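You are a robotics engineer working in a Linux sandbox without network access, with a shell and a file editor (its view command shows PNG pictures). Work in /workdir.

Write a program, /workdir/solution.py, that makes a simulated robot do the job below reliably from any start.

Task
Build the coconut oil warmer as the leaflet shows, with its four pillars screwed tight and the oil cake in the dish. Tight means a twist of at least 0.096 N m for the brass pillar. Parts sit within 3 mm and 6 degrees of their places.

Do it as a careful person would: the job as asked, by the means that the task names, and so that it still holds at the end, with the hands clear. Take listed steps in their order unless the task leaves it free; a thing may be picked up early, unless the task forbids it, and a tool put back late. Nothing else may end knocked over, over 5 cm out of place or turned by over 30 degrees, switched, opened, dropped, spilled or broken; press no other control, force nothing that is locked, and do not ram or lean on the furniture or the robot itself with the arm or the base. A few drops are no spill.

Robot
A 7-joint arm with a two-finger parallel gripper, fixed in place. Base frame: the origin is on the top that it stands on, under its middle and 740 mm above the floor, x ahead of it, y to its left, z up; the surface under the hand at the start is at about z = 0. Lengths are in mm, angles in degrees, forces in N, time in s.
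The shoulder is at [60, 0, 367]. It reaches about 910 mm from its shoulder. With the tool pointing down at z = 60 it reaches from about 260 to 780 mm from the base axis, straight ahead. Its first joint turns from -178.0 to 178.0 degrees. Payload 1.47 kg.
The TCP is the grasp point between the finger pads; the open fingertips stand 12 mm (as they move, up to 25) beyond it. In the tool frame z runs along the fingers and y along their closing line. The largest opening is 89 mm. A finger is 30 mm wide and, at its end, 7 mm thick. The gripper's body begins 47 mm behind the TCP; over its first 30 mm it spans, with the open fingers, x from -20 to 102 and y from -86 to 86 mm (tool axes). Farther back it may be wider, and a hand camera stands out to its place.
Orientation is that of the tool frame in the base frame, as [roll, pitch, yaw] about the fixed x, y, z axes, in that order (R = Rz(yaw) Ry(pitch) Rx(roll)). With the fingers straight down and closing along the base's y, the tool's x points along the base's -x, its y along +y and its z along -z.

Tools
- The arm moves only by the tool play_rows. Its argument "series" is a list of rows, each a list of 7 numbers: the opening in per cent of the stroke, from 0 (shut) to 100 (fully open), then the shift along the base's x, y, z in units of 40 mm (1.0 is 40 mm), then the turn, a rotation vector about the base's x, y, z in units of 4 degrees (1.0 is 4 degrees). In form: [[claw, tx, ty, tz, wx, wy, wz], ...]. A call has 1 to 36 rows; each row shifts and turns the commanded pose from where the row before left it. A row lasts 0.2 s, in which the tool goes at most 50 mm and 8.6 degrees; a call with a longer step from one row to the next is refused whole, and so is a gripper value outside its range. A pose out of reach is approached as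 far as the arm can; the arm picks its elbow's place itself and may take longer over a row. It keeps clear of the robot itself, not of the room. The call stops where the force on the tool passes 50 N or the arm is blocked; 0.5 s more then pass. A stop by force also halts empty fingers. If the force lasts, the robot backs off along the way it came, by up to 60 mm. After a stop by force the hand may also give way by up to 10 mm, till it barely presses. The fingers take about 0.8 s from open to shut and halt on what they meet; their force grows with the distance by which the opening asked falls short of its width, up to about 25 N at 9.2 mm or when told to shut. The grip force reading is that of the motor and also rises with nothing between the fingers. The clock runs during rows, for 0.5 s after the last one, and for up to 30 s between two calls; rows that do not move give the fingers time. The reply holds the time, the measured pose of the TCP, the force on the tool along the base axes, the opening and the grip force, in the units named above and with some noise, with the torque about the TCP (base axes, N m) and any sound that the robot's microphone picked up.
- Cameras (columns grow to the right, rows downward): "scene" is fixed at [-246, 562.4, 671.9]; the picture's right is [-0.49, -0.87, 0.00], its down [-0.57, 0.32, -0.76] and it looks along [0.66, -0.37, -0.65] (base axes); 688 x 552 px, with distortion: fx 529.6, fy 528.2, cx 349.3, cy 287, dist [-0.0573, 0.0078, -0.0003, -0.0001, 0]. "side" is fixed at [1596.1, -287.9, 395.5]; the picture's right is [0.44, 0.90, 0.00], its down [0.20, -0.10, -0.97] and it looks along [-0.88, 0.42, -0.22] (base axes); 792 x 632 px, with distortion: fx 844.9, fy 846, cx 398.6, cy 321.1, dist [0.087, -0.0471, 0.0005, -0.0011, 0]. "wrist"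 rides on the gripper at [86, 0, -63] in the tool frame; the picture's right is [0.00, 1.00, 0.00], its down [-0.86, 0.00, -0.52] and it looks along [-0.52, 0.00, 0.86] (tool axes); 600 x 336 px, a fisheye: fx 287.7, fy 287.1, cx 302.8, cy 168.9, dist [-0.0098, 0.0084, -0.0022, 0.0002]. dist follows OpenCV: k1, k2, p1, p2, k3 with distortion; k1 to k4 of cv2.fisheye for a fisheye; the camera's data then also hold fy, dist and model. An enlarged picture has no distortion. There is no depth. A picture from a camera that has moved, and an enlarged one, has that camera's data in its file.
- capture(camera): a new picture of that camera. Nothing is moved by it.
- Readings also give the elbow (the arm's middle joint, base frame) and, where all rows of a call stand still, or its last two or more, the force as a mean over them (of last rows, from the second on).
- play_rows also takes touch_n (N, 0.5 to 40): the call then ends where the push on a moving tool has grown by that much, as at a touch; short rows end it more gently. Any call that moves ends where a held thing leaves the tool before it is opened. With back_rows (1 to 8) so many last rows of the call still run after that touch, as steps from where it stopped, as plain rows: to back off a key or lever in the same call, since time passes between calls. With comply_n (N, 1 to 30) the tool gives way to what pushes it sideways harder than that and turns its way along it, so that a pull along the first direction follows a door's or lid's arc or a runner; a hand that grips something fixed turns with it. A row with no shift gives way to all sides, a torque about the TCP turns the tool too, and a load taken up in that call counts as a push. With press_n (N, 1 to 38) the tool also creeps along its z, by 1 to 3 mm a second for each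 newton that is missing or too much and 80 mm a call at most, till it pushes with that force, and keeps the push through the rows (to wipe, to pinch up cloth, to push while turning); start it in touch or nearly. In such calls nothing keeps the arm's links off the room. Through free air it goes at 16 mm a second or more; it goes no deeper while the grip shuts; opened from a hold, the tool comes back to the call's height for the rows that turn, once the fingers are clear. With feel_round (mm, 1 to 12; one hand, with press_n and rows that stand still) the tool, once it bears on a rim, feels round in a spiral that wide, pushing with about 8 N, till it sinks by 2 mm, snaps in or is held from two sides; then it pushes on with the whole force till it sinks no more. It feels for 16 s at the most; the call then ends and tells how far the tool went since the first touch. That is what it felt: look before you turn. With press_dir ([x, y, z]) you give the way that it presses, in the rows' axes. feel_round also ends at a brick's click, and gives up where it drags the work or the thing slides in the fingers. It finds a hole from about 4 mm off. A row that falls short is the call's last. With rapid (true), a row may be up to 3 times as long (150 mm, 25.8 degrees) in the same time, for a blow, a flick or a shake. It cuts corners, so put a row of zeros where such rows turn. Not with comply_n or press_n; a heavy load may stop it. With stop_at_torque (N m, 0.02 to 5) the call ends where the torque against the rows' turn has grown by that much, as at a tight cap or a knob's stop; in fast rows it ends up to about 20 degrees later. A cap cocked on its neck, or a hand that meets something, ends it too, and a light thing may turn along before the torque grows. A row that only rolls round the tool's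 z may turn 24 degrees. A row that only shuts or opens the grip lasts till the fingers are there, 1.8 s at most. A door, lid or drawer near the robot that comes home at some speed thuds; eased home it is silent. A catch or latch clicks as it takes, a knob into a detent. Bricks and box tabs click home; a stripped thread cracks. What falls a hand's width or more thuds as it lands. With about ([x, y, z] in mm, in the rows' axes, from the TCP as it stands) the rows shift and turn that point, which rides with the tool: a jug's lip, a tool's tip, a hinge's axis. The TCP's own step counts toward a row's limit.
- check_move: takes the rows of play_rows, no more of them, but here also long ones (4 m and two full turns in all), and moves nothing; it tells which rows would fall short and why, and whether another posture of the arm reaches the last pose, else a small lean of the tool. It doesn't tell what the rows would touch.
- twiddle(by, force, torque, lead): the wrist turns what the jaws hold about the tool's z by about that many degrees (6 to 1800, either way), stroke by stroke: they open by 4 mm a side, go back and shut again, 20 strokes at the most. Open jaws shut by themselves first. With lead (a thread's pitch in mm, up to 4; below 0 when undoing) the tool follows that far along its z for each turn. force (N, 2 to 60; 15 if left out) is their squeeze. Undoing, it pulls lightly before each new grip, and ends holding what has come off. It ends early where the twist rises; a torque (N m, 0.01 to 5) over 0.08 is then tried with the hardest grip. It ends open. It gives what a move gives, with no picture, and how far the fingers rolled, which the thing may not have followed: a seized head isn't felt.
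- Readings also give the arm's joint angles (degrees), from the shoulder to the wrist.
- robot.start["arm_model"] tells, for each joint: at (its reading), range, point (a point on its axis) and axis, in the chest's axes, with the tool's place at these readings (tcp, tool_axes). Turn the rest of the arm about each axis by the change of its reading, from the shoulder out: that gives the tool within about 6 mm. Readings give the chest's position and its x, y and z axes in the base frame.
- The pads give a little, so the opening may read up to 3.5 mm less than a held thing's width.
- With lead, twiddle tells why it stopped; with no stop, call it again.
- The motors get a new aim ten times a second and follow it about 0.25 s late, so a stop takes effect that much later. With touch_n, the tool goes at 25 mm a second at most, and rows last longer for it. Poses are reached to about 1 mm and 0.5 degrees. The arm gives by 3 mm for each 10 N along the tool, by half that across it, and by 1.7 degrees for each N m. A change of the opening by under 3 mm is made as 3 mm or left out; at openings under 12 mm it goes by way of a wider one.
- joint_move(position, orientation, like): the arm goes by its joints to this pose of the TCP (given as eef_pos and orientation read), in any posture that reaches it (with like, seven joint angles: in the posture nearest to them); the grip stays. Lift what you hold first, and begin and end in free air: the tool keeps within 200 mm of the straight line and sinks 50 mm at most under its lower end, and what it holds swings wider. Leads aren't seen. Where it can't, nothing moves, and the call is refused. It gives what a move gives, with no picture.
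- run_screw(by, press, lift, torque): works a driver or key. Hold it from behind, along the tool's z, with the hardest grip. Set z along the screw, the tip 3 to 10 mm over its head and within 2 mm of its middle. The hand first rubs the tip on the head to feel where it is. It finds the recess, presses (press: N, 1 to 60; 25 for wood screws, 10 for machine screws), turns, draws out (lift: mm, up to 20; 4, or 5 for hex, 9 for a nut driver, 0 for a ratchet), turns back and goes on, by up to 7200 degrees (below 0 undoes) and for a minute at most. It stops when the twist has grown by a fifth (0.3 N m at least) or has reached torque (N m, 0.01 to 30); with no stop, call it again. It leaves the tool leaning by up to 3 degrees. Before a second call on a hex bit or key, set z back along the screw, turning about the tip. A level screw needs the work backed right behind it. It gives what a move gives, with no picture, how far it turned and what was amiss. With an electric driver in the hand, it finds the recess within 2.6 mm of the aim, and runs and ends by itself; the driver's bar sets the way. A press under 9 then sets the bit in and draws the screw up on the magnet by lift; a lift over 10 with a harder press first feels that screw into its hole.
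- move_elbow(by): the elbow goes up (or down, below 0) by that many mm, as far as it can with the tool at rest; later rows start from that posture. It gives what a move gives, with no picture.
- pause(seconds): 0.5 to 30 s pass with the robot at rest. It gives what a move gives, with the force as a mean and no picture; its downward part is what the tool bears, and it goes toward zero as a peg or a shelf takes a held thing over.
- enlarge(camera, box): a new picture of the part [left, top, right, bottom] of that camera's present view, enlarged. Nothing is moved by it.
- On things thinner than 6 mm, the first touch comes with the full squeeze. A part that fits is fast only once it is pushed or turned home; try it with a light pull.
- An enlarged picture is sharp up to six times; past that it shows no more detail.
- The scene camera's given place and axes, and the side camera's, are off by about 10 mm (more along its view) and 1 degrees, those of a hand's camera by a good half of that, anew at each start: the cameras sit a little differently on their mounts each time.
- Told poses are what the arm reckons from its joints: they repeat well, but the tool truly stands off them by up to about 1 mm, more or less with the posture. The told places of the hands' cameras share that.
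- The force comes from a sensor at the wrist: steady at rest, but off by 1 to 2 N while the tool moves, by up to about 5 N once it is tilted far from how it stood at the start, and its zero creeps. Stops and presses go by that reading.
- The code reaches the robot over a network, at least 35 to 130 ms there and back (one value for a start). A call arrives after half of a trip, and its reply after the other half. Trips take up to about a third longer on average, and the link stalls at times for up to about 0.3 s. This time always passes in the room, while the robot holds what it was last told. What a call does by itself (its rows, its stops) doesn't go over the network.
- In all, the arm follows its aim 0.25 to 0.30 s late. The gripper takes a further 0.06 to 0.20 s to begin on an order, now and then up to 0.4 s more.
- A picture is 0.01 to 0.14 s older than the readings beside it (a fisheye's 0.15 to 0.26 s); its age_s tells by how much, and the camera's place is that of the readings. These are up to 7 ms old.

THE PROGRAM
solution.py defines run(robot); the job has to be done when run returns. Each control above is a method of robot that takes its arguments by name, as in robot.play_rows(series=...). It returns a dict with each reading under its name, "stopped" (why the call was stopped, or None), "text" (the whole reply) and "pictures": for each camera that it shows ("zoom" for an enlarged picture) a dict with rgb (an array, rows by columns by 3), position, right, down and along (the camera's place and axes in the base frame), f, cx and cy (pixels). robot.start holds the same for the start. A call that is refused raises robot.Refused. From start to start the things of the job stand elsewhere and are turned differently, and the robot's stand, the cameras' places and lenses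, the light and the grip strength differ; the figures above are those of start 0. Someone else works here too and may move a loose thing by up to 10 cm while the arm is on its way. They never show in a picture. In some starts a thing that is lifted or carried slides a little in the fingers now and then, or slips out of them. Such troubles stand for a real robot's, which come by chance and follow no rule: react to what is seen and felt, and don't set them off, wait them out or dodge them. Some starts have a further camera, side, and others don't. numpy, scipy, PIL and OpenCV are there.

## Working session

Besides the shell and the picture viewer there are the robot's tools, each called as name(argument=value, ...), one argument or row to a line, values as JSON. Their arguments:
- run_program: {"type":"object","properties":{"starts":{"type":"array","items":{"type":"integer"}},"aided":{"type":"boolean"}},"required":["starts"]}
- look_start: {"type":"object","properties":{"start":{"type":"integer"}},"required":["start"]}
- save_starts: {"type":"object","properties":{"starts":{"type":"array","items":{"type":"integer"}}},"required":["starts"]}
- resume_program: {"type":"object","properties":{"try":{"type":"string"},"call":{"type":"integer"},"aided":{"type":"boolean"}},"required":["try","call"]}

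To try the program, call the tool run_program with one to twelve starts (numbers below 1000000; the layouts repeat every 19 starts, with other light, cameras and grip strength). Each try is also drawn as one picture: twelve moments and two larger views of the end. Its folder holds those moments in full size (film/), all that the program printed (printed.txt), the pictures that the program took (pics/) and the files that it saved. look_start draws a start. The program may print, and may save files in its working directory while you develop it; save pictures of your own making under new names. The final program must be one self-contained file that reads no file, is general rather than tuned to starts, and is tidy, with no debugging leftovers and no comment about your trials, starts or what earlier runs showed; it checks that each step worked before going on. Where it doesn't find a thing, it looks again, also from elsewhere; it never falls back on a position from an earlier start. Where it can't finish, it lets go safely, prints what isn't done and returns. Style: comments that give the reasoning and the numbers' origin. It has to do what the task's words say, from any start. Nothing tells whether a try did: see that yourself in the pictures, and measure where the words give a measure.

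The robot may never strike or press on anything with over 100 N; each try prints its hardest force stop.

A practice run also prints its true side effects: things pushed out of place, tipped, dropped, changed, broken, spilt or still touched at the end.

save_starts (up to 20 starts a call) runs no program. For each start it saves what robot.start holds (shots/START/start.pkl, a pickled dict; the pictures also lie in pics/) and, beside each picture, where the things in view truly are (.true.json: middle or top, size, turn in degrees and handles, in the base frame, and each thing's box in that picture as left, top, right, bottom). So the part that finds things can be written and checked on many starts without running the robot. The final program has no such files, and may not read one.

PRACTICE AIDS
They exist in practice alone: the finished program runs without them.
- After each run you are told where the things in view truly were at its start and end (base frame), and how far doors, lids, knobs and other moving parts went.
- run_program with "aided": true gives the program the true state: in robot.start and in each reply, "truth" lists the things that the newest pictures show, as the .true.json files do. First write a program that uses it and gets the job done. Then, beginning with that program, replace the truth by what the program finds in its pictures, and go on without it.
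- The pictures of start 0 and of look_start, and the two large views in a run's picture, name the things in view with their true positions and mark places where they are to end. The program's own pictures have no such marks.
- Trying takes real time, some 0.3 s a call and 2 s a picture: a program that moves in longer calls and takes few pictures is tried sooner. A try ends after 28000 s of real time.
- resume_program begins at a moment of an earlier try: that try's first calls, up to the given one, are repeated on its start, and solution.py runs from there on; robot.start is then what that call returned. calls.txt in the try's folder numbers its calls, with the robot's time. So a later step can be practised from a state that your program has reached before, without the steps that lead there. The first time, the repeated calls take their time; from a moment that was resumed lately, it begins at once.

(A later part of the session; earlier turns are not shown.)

run_program(
  starts=[3,12,23,27],
)

```text
start 3: the program ran to its end; ended at 247 s after 199 calls; force stops 0; side effects: none; picture: runs/021_start3/film.png
truly, at the start (base frame, mm): slate base middle [422.0, 105.0, 23.0], turned -173.0 degrees; candle cup middle [443.0, 367.0, 7.0], turned 109.0 degrees; tealight middle [221.0, 248.0, 9.0], turned -178.0 degrees; glass chimney middle [296.0, 322.0, 28.0], turned 160.0 degrees; top plate middle [210.0, 136.0, 16.0], turned -172.0 degrees; teal dish middle [688.0, 119.0, 21.0], turned 81.0 degrees; coconut oil cake middle [831.0, 177.0, 9.0], turned -130.0 degrees; teal lid middle [192.0, -4.0, 15.0], turned -151.0 degrees; round brush middle [595.0, 265.0, 69.0], turned -161.0 degrees; oil dipper middle [542.0, 247.0, 63.0],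 turned -161.0 degrees; brass pillar middle [630.0, 337.0, 50.0], turned -161.0 degrees; brass pillar middle [577.0, 318.0, 50.0], turned -161.0 degrees; brass pillar middle [524.0, 300.0, 50.0], turned -161.0 degrees; brass pillar middle [648.0, 284.0, 50.0], turned -161.0 degrees; plate rest middle [210.0, 136.0, 6.0], turned -172.0 degrees; leaflet middle [492.0, -167.0, 133.0], turned 168.0 degrees
truly, at the end (base frame, mm): slate base middle [422.0, 105.0, 23.0], turned -173.0 degrees; candle cup middle [443.0, 367.0, 7.0], turned 109.0 degrees; tealight middle [221.0, 248.0, 9.0], turned -178.0 degrees; glass chimney middle [296.0, 322.0, 28.0], turned 160.0 degrees; top plate middle [210.0, 136.0, 16.0], turned -172.0 degrees; teal dish middle [688.0, 119.0, 21.0], turned 81.0 degrees; coconut oil cake middle [831.0, 177.0, 9.0], turned -130.0 degrees; teal lid middle [192.0, -4.0, 15.0], turned -151.0 degrees; round brush middle [590.0, 260.0, 69.0], turned -162.0 degrees; oil dipper middle [542.0, 247.0, 63.0], turned -161.0 degrees; brass pillar middle [317.0, 285.0, 9.0], turned 135.0 degrees; brass pillar middle [572.0, 324.0, 50.0], turned -164.0 degrees; brass pillar middle [524.0, 300.0, 50.0], turned -161.0 degrees; brass pillar middle [648.0, 284.0, 50.0], turned -161.0 degrees; parts block middle [586.0, 292.0, 11.0], turned -161.0 degrees
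DROP pillar way
95 try_travel the held thing left the tool
DROP pillar way
212 try_travel the held thing left the tool
221 choose_grasp pillar the hand has no way to the pillar
233 choose_grasp pillar the hand has no way to the pillar
237 choose_grasp pillar the hand has no way to the pillar
242 choose_grasp pillar the hand has no way to the pillar
247 choose_grasp pillar the hand has no way to the pillar
Stopped, because the hand has no way to the pillar. Not done: pillar, pillar, pillar
sim 246.9 real 525

start 12: the program ran to its end; ended at 130 s after 88 calls; force stops 0; side effects: none; picture: runs/021_start12/film.png
truly, at the start (base frame, mm): slate base middle [542.0, 63.0, 23.0], turned 87.0 degrees; candle cup middle [445.0, 383.0, 7.0], turned 173.0 degrees; tealight middle [149.0, 256.0, 9.0], turned 74.0 degrees; glass chimney middle [285.0, 323.0, 28.0], turned 156.0 degrees; top plate middle [305.0, 66.0, 16.0], turned 159.0 degrees; teal dish middle [868.0, 36.0, 21.0], turned 147.0 degrees; coconut oil cake middle [630.0, 360.0, 9.0], turned 145.0 degrees; teal lid middle [384.0, 233.0, 15.0], turned 171.0 degrees; round brush middle [752.0, 199.0, 69.0], turned -173.0 degrees; oil dipper middle [696.0, 192.0, 63.0], turned -173.0 degrees; brass pillar middle [800.0, 261.0, 50.0], turned -173.0 degrees; brass pillar middle [745.0, 254.0, 50.0], turned -173.0 degrees; brass pillar middle [689.0, 247.0, 50.0], turned -173.0 degrees; brass pillar middle [807.0, 205.0, 50.0], turned -173.0 degrees
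truly, at the end (base frame, mm): slate base middle [542.0, 63.0, 23.0], turned 87.0 degrees; candle cup middle [445.0, 383.0, 7.0], turned 173.0 degrees; tealight middle [149.0, 256.0, 9.0], turned 74.0 degrees; glass chimney middle [285.0, 323.0, 28.0], turned 156.0 degrees; top plate middle [305.0, 66.0, 16.0], turned 159.0 degrees; teal dish middle [868.0, 36.0, 21.0], turned 147.0 degrees; coconut oil cake middle [630.0, 360.0, 9.0], turned 145.0 degrees; teal lid middle [384.0, 233.0, 15.0], turned 171.0 degrees; round brush middle [752.0, 199.0, 69.0], turned -173.0 degrees; oil dipper middle [696.0, 192.0, 63.0], turned -173.0 degrees; brass pillar middle [625.0, 181.0, 9.0], turned 74.0 degrees; brass pillar middle [745.0, 254.0, 50.0], turned -173.0 degrees; brass pillar middle [689.0, 247.0, 50.0], turned -173.0 degrees; brass pillar middle [807.0, 205.0, 50.0], turned -173.0 degrees; parts block middle [748.0, 226.0, 11.0], turned -173.0 degrees
DROP pillar way
92 try_travel the held thing left the tool
96 choose_grasp pillar the hand has no way to the pillar
107 choose_grasp pillar the hand has no way to the pillar
112 choose_grasp pillar the hand has no way to the pillar
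119 choose_grasp pillar the hand has no way to the pillar
124 choose_grasp pillar the hand has no way to the pillar
130 choose_grasp pillar the hand has no way to the pillar
Stopped, because the hand has no way to the pillar. Not done: pillar, pillar, pillar
sim 130.3 real 251

start 23: the program ran to its end; ended at 141 s after 99 calls; force stops 0; side effects: none; picture: runs/021_start23/film.png
truly, at the start (base frame, mm): slate base middle [432.0, 81.0, 23.0], turned -80.0 degrees; candle cup middle [405.0, 306.0, 7.0], turned -114.0 degrees; tealight middle [659.0, 28.0, 9.0], turned 88.0 degrees; glass chimney middle [750.0, 264.0, 28.0], turned -159.0 degrees; top plate middle [568.0, 313.0, 16.0], turned 13.0 degrees; teal dish middle [214.0, 327.0, 21.0], turned -124.0 degrees; coconut oil cake middle [87.0, 342.0, 9.0], turned -113.0 degrees; teal lid middle [646.0, 184.0, 15.0], turned -94.0 degrees; round brush middle [242.0, 203.0, 69.0], turned -7.0 degrees; oil dipper middle [297.0, 196.0, 63.0], turned -7.0 degrees; brass pillar middle [179.0, 154.0, 50.0], turned -7.0 degrees; brass pillar middle [235.0, 147.0, 50.0], turned -7.0 degrees; brass pillar middle [290.0, 140.0, 50.0], turned -7.0 degrees; brass pillar middle [186.0, 209.0, 50.0], turned -7.0 degrees; parts block middle [238.0, 175.0, 11.0], turned -7.0 degrees; plate rest middle [568.0, 313.0, 6.0], turned 13.0 degrees
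truly, at the end (base frame, mm): slate base middle [432.0, 81.0, 23.0], turned -80.0 degrees; candle cup middle [405.0, 306.0, 7.0], turned -114.0 degrees; tealight middle [659.0, 28.0, 9.0], turned 88.0 degrees; glass chimney middle [750.0, 264.0, 28.0], turned -159.0 degrees; top plate middle [568.0, 313.0, 16.0], turned 13.0 degrees; teal dish middle [214.0, 327.0, 21.0], turned -124.0 degrees; coconut oil cake middle [87.0, 342.0, 9.0], turned -113.0 degrees; teal lid middle [646.0, 184.0, 15.0], turned -94.0 degrees; round brush middle [248.0, 196.0, 69.0], turned -5.0 degrees; oil dipper middle [297.0, 196.0, 63.0], turned -7.0 degrees; brass pillar middle [191.0, 181.0, 31.0], turned -48.0 degrees; brass pillar middle [235.0, 147.0, 50.0], turned -7.0 degrees; brass pillar middle [290.0, 140.0, 50.0], turned -7.0 degrees; brass pillar middle [186.0, 209.0, 50.0], turned -7.0 degrees; leaflet middle [486.0, 557.0, 133.0], turned -12.0 degrees; parts block middle [238.0, 175.0, 11.0], turned -7.0 degrees
DROP pillar way
107 try_travel the held thing left the tool
115 choose_grasp pillar the hand has no way to the pillar
124 choose_grasp pillar the hand has no way to the pillar
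128 choose_grasp pillar the hand has no way to the pillar
132 choose_grasp pillar the hand has no way to the pillar
137 choose_grasp pillar the hand has no way to the pillar
141 choose_grasp pillar the hand has no way to the pillar
Stopped, because the hand has no way to the pillar. Not done: pillar, pillar, pillar
sim 141.0 real 272

start 27: the program ran to its end; ended at 255 s after 194 calls; force stops 0; side effects: warmer dipper is still touched; picture: runs/021_start27/film.png
truly, at the start (base frame, mm): slate base middle [377.0, -340.0, 23.0], turned 137.0 degrees; candle cup middle [487.0, -256.0, 7.0], turned -126.0 degrees; tealight middle [242.0, 19.0, 9.0], turned 70.0 degrees; glass chimney middle [362.0, -67.0, 28.0], turned -145.0 degrees; top plate middle [147.0, -187.0, 16.0], turned 135.0 degrees; teal dish middle [346.0, -502.0, 21.0], turned 166.0 degrees; coconut oil cake middle [621.0, -422.0, 9.0], turned 133.0 degrees; teal lid middle [200.0, -405.0, 15.0], turned -16.0 degrees; round brush middle [512.0, -516.0, 69.0], turned 122.0 degrees; oil dipper middle [482.0, -469.0, 63.0], turned 122.0 degrees; brass pillar middle [589.0, -533.0, 50.0], turned 122.0 degrees; brass pillar middle [559.0, -486.0, 50.0], turned 122.0 degrees; brass pillar middle [529.0, -439.0, 50.0], turned 122.0 degrees; brass pillar middle [542.0, -563.0, 50.0], turned 122.0 degrees; leaflet middle [42.0, -528.0, 133.0], turned 129.0 degrees; plate rest middle [147.0, -187.0, 6.0], turned 135.0 degrees
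truly, at the end (base frame, mm): slate base middle [377.0, -340.0, 23.0], turned 137.0 degrees; candle cup middle [487.0, -256.0, 7.0], turned -126.0 degrees; tealight middle [242.0, 19.0, 9.0], turned 70.0 degrees; glass chimney middle [362.0, -67.0, 28.0], turned -145.0 degrees; top plate middle [147.0, -187.0, 16.0], turned 135.0 degrees; teal dish middle [346.0, -502.0, 21.0], turned 166.0 degrees; coconut oil cake middle [621.0, -422.0, 9.0], turned 133.0 degrees; teal lid middle [200.0, -405.0, 15.0], turned -16.0 degrees; round brush middle [512.0, -516.0, 69.0], turned 122.0 degrees; oil dipper middle [482.0, -468.0, 62.0], turned 123.0 degrees; brass pillar middle [464.0, -394.0, 29.0], turned 25.0 degrees; brass pillar middle [559.0, -486.0, 50.0], turned 122.0 degrees; brass pillar middle [529.0, -439.0, 50.0], turned 122.0 degrees; brass pillar middle [542.0, -563.0, 50.0], turned 122.0 degrees; parts block middle [536.0, -501.0, 11.0], turned 122.0 degrees; plate rest middle [147.0, -187.0, 6.0], turned 135.0 degrees
DROP pillar way
96 try_travel the held thing left the tool
124 pick pillar the arm fell short of a pose
149 pick pillar the fingers met something on their way d
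175 pick pillar the fingers met something on their way d
201 pick pillar the fingers met something on their way d
229 pick pillar the arm fell short of a pose
255 pick pillar the fingers met something on their way d
Stopped, because the fingers met something on their way down. Not done: pillar, pillar, pillar
sim 255.1 real 497
```

```bash
cd /workdir/dev; ls -la | head -80; cat mk.sh; wc -l p?.py tail.py
```

```text
total 452
drwxr-xr-x 2 agent agent  4096 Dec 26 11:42 .
drwxr-xr-x 8 agent agent  4096 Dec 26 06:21 ..
-rw-r--r-- 1 agent agent   309 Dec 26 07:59 b1.py
-rw-r--r-- 1 agent agent   900 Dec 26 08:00 b2.py
-rw-r--r-- 1 agent agent   379 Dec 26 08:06 b3.py
-rw-r--r-- 1 agent agent   434 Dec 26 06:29 base0.pkl
-rw-r--r-- 1 agent agent   672 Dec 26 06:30 base1.pkl
-rw-r--r-- 1 agent agent   662 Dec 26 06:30 base2.pkl
-rw-r--r-- 1 agent agent  1531 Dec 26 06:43 c1.py
-rw-r--r-- 1 agent agent  1357 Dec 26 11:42 drop.py
-rw-r--r-- 1 agent agent  3688 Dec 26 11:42 e.py
-rw-r--r-- 1 agent agent  1057 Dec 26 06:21 e1.py
-rw-r--r-- 1 agent agent  1735 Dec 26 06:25 e2.py
-rw-r--r-- 1 agent agent  2058 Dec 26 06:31 e3.py
-rw-r--r-- 1 agent agent  2704 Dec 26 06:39 e4.py
-rw-r--r-- 1 agent agent   180 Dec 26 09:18 ed.py
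-rw-r--r-- 1 agent agent 83555 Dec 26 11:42 final.py
-rw-r--r-- 1 agent agent  1221 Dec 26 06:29 g1.py
-rw-r--r-- 1 agent agent   703 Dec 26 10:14 g10.py
-rw-r--r-- 1 agent agent   736 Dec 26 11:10 g11.py
-rw-r--r-- 1 agent agent   922 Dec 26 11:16 g12.py
-rw-r--r-- 1 agent agent  2458 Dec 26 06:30 g2.py
-rw-r--r-- 1 agent agent  2430 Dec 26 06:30 g3.py
-rw-r--r-- 1 agent agent  1096 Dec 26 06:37 g4.py
-rw-r--r-- 1 agent agent   846 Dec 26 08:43 g5.py
-rw-r--r-- 1 agent agent  2587 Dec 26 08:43 g6.py
-rw-r--r-- 1 agent agent  1059 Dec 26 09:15 g7.py
-rw-r--r-- 1 agent agent   822 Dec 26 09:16 g8.py
-rw-r--r-- 1 agent agent   812 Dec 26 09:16 g9.py
-rw-r--r-- 1 agent agent  3589 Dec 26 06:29 geo.py
-rw-r--r-- 1 agent agent  2669 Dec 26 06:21 lib0.py
-rw-r--r-- 1 agent agent  1243 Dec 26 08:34 m1.py
-rw-r--r-- 1 agent agent   211 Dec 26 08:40 mk.sh
-rw-r--r-- 1 agent agent  1073 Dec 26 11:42 mkres.py
-rw-r--r-- 1 agent agent   733 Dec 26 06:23 mont.py
-rw-r--r-- 1 agent agent 13407 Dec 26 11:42 p1.py
-rw-r--r-- 1 agent agent 21669 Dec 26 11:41 p2.py
-rw-r--r-- 1 agent agent  8326 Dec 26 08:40 p3.py
-rw-r--r-- 1 agent agent 19046 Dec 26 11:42 p4.py
-rw-r--r-- 1 agent agent 22882 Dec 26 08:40 p4_old.py
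-rw-r--r-- 1 agent agent 21107 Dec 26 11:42 p5.py
-rw-r--r-- 1 agent agent  3998 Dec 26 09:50 res.py
-rw-r--r-- 1 agent agent   246 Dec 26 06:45 s1.py
-rw-r--r-- 1 agent agent   312 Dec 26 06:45 s2.py
-rw-r--r-- 1 agent agent  1473 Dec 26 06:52 s3.py
-rw-r--r-- 1 agent agent  1226 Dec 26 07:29 sh.py
-rw-r--r-- 1 agent agent   422 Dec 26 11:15 sh2.py
-rw-r--r-- 1 agent agent   903 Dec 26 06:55 t1.py
-rw-r--r-- 1 agent agent   662 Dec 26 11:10 t10.py
-rw-r--r-- 1 agent agent  1024 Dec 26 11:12 t11.py
-rw-r--r-- 1 agent agent   624 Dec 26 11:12 t12.py
-rw-r--r-- 1 agent agent   616 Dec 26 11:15 t13.py
-rw-r--r-- 1 agent agent  1625 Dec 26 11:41 t14.py
-rw-r--r-- 1 agent agent   946 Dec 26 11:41 t15.py
-rw-r--r-- 1 agent agent  2032 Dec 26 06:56 t2.py
-rw-r--r-- 1 agent agent  1642 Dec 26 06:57 t3.py
-rw-r--r-- 1 agent agent  1633 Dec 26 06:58 t4.py
-rw-r--r-- 1 agent agent  2522 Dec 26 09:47 t5.py
-rw-r--r-- 1 agent agent   352 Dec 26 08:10 t6.py
-rw-r--r-- 1 agent agent   957 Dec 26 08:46 t7.py
-rw-r--r-- 1 agent agent  1198 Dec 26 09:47 t8.py
-rw-r--r-- 1 agent agent   641 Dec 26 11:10 t9.py
-rw-r--r-- 1 agent agent  5163 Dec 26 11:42 tail.py
-rw-r--r-- 1 agent agent   335 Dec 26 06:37 tr.py
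-rw-r--r-- 1 agent agent  1480 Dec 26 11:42 x.py
-rw-r--r-- 1 agent agent   994 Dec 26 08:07 x1.py
-rw-r--r-- 1 agent agent   309 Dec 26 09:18 x2.py
-rw-r--r-- 1 agent agent  1178 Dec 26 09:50 x3.py
cd /workdir/dev; cat p1.py p2.py p3.py p4.py p5.py > final.py; if [ "$1" = final ]; then cp final.py ../solution.py; else cat final.py tail.py $1 > ../solution.py; fi; python3 -c "exec(open('final.py').read())"
  307 p1.py
  394 p2.py
  180 p3.py
  376 p4.py
  440 p5.py
   71 tail.py
 1768 total
```

```bash
cd /workdir/dev; cat p1.py
```

```text
"""Builds the coconut oil warmer, guided by the wrist camera and the wrist's force sensor.

Every part is described by a few upright solids. The same solids give the edges that are
fitted to enlarged pictures, tell what hides what, and keep the hand clear of things.
The parts fit with about 1 mm of play, so the camera's mount is first measured on the
slate, and each part is looked at before it is gripped, in the fingers and once let go.

Lengths are in mm and angles in degrees. A pose is a 4 x 4 matrix in the base frame.
"""
import contextlib
import heapq
import itertools

import cv2
import numpy as np
from scipy.optimize import least_squares
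from scipy.sparse.csgraph import dijkstra
from scipy.spatial.transform import Rotation


class Trouble(Exception):
    """A step went wrong in a way that a new attempt may mend."""


# ------------------------------------------------------------------------------ poses

inverse = np.linalg.inv


def shift(x=0.0, y=0.0, z=0.0):
    pose = np.eye(4)
    pose[:3, 3] = x, y, z
    return pose


def turn(x=0.0, y=0.0, z=0.0):
    """The pose that turns by this rotation vector."""
    pose = np.eye(4)
    pose[:3, :3] = cv2.Rodrigues(np.radians([float(x), float(y), float(z)]))[0]
    return pose


def nudge(change):
    """Three shifts and a rotation vector as a pose."""
    return shift(*change[:3]) @ turn(*change[3:])


def turn_between(start, end):
    return Rotation.from_matrix(end[:3, :3] @ start[:3, :3].T).as_rotvec(degrees=True)


def apart(one, other):
    return np.linalg.norm(one[:3, 3] - other[:3, 3])


def alike(one, other, distance, angle):
    return apart(one, other) < distance and np.linalg.norm(turn_between(one, other)) < angle


def carry(pose, points):
    return points @ pose[:3, :3].T + pose[:3, 3]


def heading(vector):
    return np.degrees(np.arctan2(vector[1], vector[0]))


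def toward(angle):
    return np.array([np.cos(np.radians(angle)), np.sin(np.radians(angle)), 0.0])


def wrap(angle):
    return (angle + 180) % 360 - 180


def lean(pose):
    """How far a part's axis is from upright."""
    return np.degrees(np.arccos(np.clip(pose[2, 2], -1, 1)))


def level(pose):
    """Whether a part is taken to rest flat: on its foot, its side or its head."""
    return abs((lean(pose) + 45) % 90 - 45) < 0.01


def ramp(value, low, high):
    return np.clip((value - low) / (high - low), 0, 1)


# ------------------------------------------------------------------------------ parts

class Solid:
    """An upright prism between two heights, with round holes (x, y, radius) through it.

    `size` is a radius or the two half lengths of an oblong. A solid that is not `sharp`
    only stands for a volume: no edges of it are looked for. A `rim` shows all round.
    """

    def __init__(self, size, low, high, at=(0, 0), bore=0, holes=(), sharp=True, rim=False):
        self.size, self.low, self.high, self.sharp, self.rim = size, low, high, sharp, rim
        self.at = np.array(at, float)
        self.holes = [(*at, bore)] if bore else holes
        self.radius = np.linalg.norm(size)

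    def footprint(self, points):
        """Signed distance from the ground plan, holes left aside."""
        x, y = points[..., 0] - self.at[0], points[..., 1] - self.at[1]
        if np.isscalar(self.size):
            return np.hypot(x, y) - self.size
        return self._meet(np.abs(x) - self.size[0], np.abs(y) - self.size[1])

    def distance(self, points):
        side = self.footprint(points)
        for x, y, radius in self.holes:
            side = np.maximum(side, radius - np.hypot(points[..., 0] - x, points[..., 1] - y))
        height = points[..., 2]
        return self._meet(side, np.maximum(self.low - height, height - self.high))

    @staticmethod
    def _meet(a, b):
        return np.hypot(np.maximum(a, 0), np.maximum(b, 0)) + np.minimum(np.maximum(a, b), 0)

    def _walls(self):
        """Points round the ground plan and its holes, each with its outward normal."""
        circles = [(x, y, radius, -1) for x, y, radius in self.holes]
        if np.isscalar(self.size):
            circles.append((*self.at, self.size, 1))
        else:
            for axis, side in itertools.product((0, 1), (1, -1)):
                normal, run = side * np.eye(2)[axis], np.eye(2)[1 - axis] * self.size
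                steps = np.linspace(-0.94, 0.94, int(run.sum() / 2.5))[:, None]
                yield self.at + normal * self.size + steps * run, np.tile(normal, (len(steps), 1))
        for x, y, radius, side in circles:
            angles = np.linspace(0, 2 * np.pi, int(8 + 2.2 * radius), endpoint=False)
            spokes = np.column_stack([np.cos(angles), np.sin(angles)])
            yield [x, y] + radius * spokes, side * spokes

    def skin(self):
        """Points all over the outer wall, no more than 10 mm apart."""
        ring = np.vstack([points for points, _ in self._walls()])[::2]
        heights = np.linspace(self.low, self.high, int((self.high - self.low) / 10) + 2)
        return np.vstack([np.column_stack([ring, np.full(len(ring), z)]) for z in heights])

    def contour(self, eye):
        """Points and tangents of the edges where the surface turns away from the eye.

        Edges between two faces in sight are left out, since chamfers blur them.
        """
        points, normals = (np.vstack(part) for part in zip(*self._walls()))
        facing = ((eye[:2] - points) * normals).sum(1) > 0
        tangents = np.column_stack([-normals[:, 1], normals[:, 0], np.zeros(len(points))])
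        for height, cap_seen in ((self.high, eye[2] > self.high), (self.low, eye[2] < self.low)):
            keep = (facing != cap_seen) | (self.rim and cap_seen)
            yield np.column_stack([points[keep], np.full(keep.sum(), height)]), tangents[keep]
        away = np.linalg.norm(eye[:2] - self.at)
        if np.isscalar(self.size) and away > 2 * self.size and self.high - self.low > 5:
            heights = np.linspace(self.low + 1.5, self.high - 1, max(6, int(self.high - self.low) // 4))[:, None]
            spread = np.degrees(np.arccos(self.size / away))
            for side in (spread, -spread):
                foot = [*self.at, 0] + self.size * toward(heading(eye[:2] - self.at) + side)
                yield foot + heights * [0, 0, 1], np.tile([0.0, 0, 1], (len(heights), 1))


# The parts' sizes, as measured in calibrated close-ups. A part's origin is the middle of
# its underside, except that the slate's is on the table and its x points at the sockets.
SLATE_TOP = 20.0
RING = (-28, 0)
CORNERS = [(46, 46), (46, -46), (-46, -46), (-46, 46)]
STUDS = [(RING[0] + x, y) for x, y in CORNERS]
SOCKETS = {"dipper": (80, -34), "brush": (80, 34)}      # as the leaflet's last picture shows
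RACK_PLACES = [("pillar", -56, -28), ("pillar", 0, -28), ("pillar", 56, -28),
               ("pillar", -56, 28), ("brush", 0, 28), ("dipper", 56, 28)]
RACK_FLOOR = 5.0
REST_TOP = 12.0
SHAPES = {
    "slate": [Solid((105, 75), 3, 19), Solid((102, 72), 10, SLATE_TOP, sharp=False),
              Solid(24.8, SLATE_TOP, 24, RING, bore=22.8)]
    + [Solid(3, SLATE_TOP, 28.8, at) for at in STUDS]
    + [Solid(10.5, SLATE_TOP, 46, at, bore=7.5) for at in SOCKETS.values()],
    "rack": [Solid((80, 50), 0, 22)],
    # The plate lies on two strips, which may run along either of its sides.
    "rest": [Solid(size, 0, REST_TOP - 0.5, at, sharp=False) for side in (33, -33)
             for size, at in (((5, 64), (side, 0)), ((64, 5), (0, side)))],
    "pillar": [Solid(9, 0.4, 77.6), Solid(4, 78, 87.5), Solid(2.6, 87.5, 89, sharp=False)],
    "cup": [Solid(21.7, 1, 14, bore=20, rim=True), Solid(21, 0, 6, sharp=False)],
    "tealight": [Solid(18.3, 0.3, 17), Solid(17.7, 18, 18, rim=True)],
    "chimney": [Solid(29, 0, 56, bore=25.8, rim=True)],
    "plate": [Solid((59, 59), 0.7, 7.3, holes=[(0, 0, 23.2)] + [(*at, 4.8) for at in CORNERS])],
    "dish": [Solid(28.9, 11.7, 41.7, bore=24.9), Solid(22, 0, 10, sharp=False),
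             Solid(28, 10.5, 14, sharp=False)],
    "cake": [Solid(19.9, 2.2, 17.2), Solid(18, 0, 2, sharp=False)],
    "lid": [Solid(24, 0, 5, sharp=False), Solid(28.9, 6, 8.8), Solid(18, 8, 11, sharp=False),
            Solid(8, 14, 28)],
    "dipper": [Solid(6.5, 0, 87), Solid(10.4, 87.8, 112.2), Solid(6, 84, 115, sharp=False)],
    "brush": [Solid(6.9, 0, 84.5), Solid(6.2, 84.5, 100.5), Solid(7.8, 102, 118, sharp=False),
              Solid(4, 127.5, 128)],
    # The leaflet's frame lies in its leaning sheet: y runs up it, and its easel is below z = 0.
    "leaflet": [Solid((210, 153), 0, 0, (0, 153), rim=True),
                Solid((210, 153), -170, 0, (0, 153), sharp=False)],
    # The robot's own stand: the platform, the drum under it, the pole and the first link.
    "stand": [Solid((135, 169), 60, 100, (0, 51), sharp=False), Solid(130, 0, 60, sharp=False),
              Solid(34, 100, 1500, (-100, 180), sharp=False),
              Solid(68, 100, 430, (60, 0), sharp=False)],
}
LEAFLET_LEAN = 30.0
REVERSIBLE = ("chimney", "cake")        # alike at both ends


class Thing:
    """A shape and its pose. What stands on another thing, or is held, moves with it."""

    def __init__(self, kind, pose=None, on=None):
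        self.kind, self.on, self.local = kind, on, pose
        self.last_seen, self.likely = None, []      # where to look for it, should it get lost
        self.solids = SHAPES.get(kind, [])
        self.radius = max([np.linalg.norm(s.at) + s.radius for s in self.solids], default=0)
        self.height = max([s.high for s in self.solids], default=0)
        self.round = all(np.isscalar(solid.size) for solid in self.solids)

    @property
    def pose(self):
        """None while it isn't known where the thing is."""
        if self.on is None or self.local is None:
            return self.local
        return None if self.on.pose is None else self.on.pose @ self.local

    def put(self, pose, on=None):
        self.on = on
        self.local = pose if on is None else inverse(on.pose) @ pose

    def lose(self):
        self.last_seen = self.middle()
        self.put(None)

    def rides(self, other):
        return self is other or (self.on is not None and self.on.rides(other))

    def middle(self):
        return carry(self.pose, np.array([0, 0, self.height / 2]))

    def skin(self):
        return np.vstack([solid.skin() for solid in self.solids])

    def end_for_end(self):
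        return self.pose @ shift(z=self.height) @ turn(x=180)

    def freedom(self, margin):
        """The reach and pivot for a fit. One picture tells depth poorly, so what is level stays so."""
        if level(self.pose):
            yaw = 8 if 45 < lean(self.pose) < 135 else 5 * (not self.round)
            return [margin, margin, 0, 0, 0, yaw], shift(*self.middle())
        return [6, 6, 6, 10, 10, 5 * (not self.round)], self.pose @ shift(z=self.height / 2)


def clearance(things, points, limit=60.0):
    """Each point's distance from the nearest of the things, up to a limit."""
    nearest = np.full(points.shape[:-1], limit)
    for thing in things:
        local = carry(inverse(thing.pose), points)
        near = np.hypot(local[..., 0], local[..., 1]) < thing.radius + limit
        near &= local[..., 2] < thing.height + limit
        if thing.solids and near.any():
            distances = np.min([solid.distance(local[near]) for solid in thing.solids], 0)
            nearest[near] = np.minimum(nearest[near], distances)
    return nearest


# ------------------------------------------------------------------------------ the hand

OPEN = 88.8
CAMERA = shift(86.3, 0, -63.5) @ turn(y=-31.16) @ turn(z=90)      # as told, in the tool frame


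def crank_angle(opening):
    """The fingers ride on 55 mm cranks, which stand straight at an opening of 17.9 mm."""
    return np.arcsin((opening / 2 - 8.94) / 55)


def fingertip(opening):
    """How far the fingertips stand beyond the TCP: 12 mm when open, 25 at the most."""
    return 55 * np.cos(crank_angle(opening)) - 30


def hand_balls(opening):
    """The hand as rows of x, y, z and radius in the tool frame, after its pictures."""
    def block(radius, *spans):
        axes = [np.linspace(a, b, int(np.ceil(abs(b - a) / max(5, radius))) + 1) for a, b in spans]
        return [(*centre, radius) for centre in itertools.product(*axes)]

    def rod(radius, start, end):
        count = int(np.linalg.norm(np.subtract(end, start)) / radius) + 2
        return [(*centre, radius) for centre in np.linspace(start, end, count)]

    face, tip = opening / 2, fingertip(opening)
    bend = crank_angle(opening) + np.radians(29.5)
    knuckle = (0, 35 + 50 * np.sin(bend), -90.7 + 50 * np.cos(bend))
    half = (block(2, (-13, 13), (face + 2, face + 5), (tip - 8, tip - 2))
            + block(6.5, (-9, 9), (face + 6.5, face + 6.5), (tip - 40, tip - 15))
            + block(10, (-6, 6), (face + 11, face + 11), (tip - 46, tip - 46))
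            + rod(10, (0, face + 11, tip - 46), knuckle) + rod(10, knuckle, (0, 35, -90.7))
            + block(10, (-11, 11), (8, 42), (-57, -57))
            + block(20, (-9, 9), (15, 31), (-90, -90)) + block(20, (-18, 18), (14, 28), (-130, -130))
            + block(15, (-41, -41), (5, 5), (-110, -100)))
    half = np.array(half)
    middle = rod(12, (78, 0, -73), (38, 0, -128)) + [(*CAMERA[:3, 3], 19)]
    return np.vstack([half, half * [1, -1, 1, 1], middle, rod(45, (0, 0, -170), (0, 0, -260))])
```

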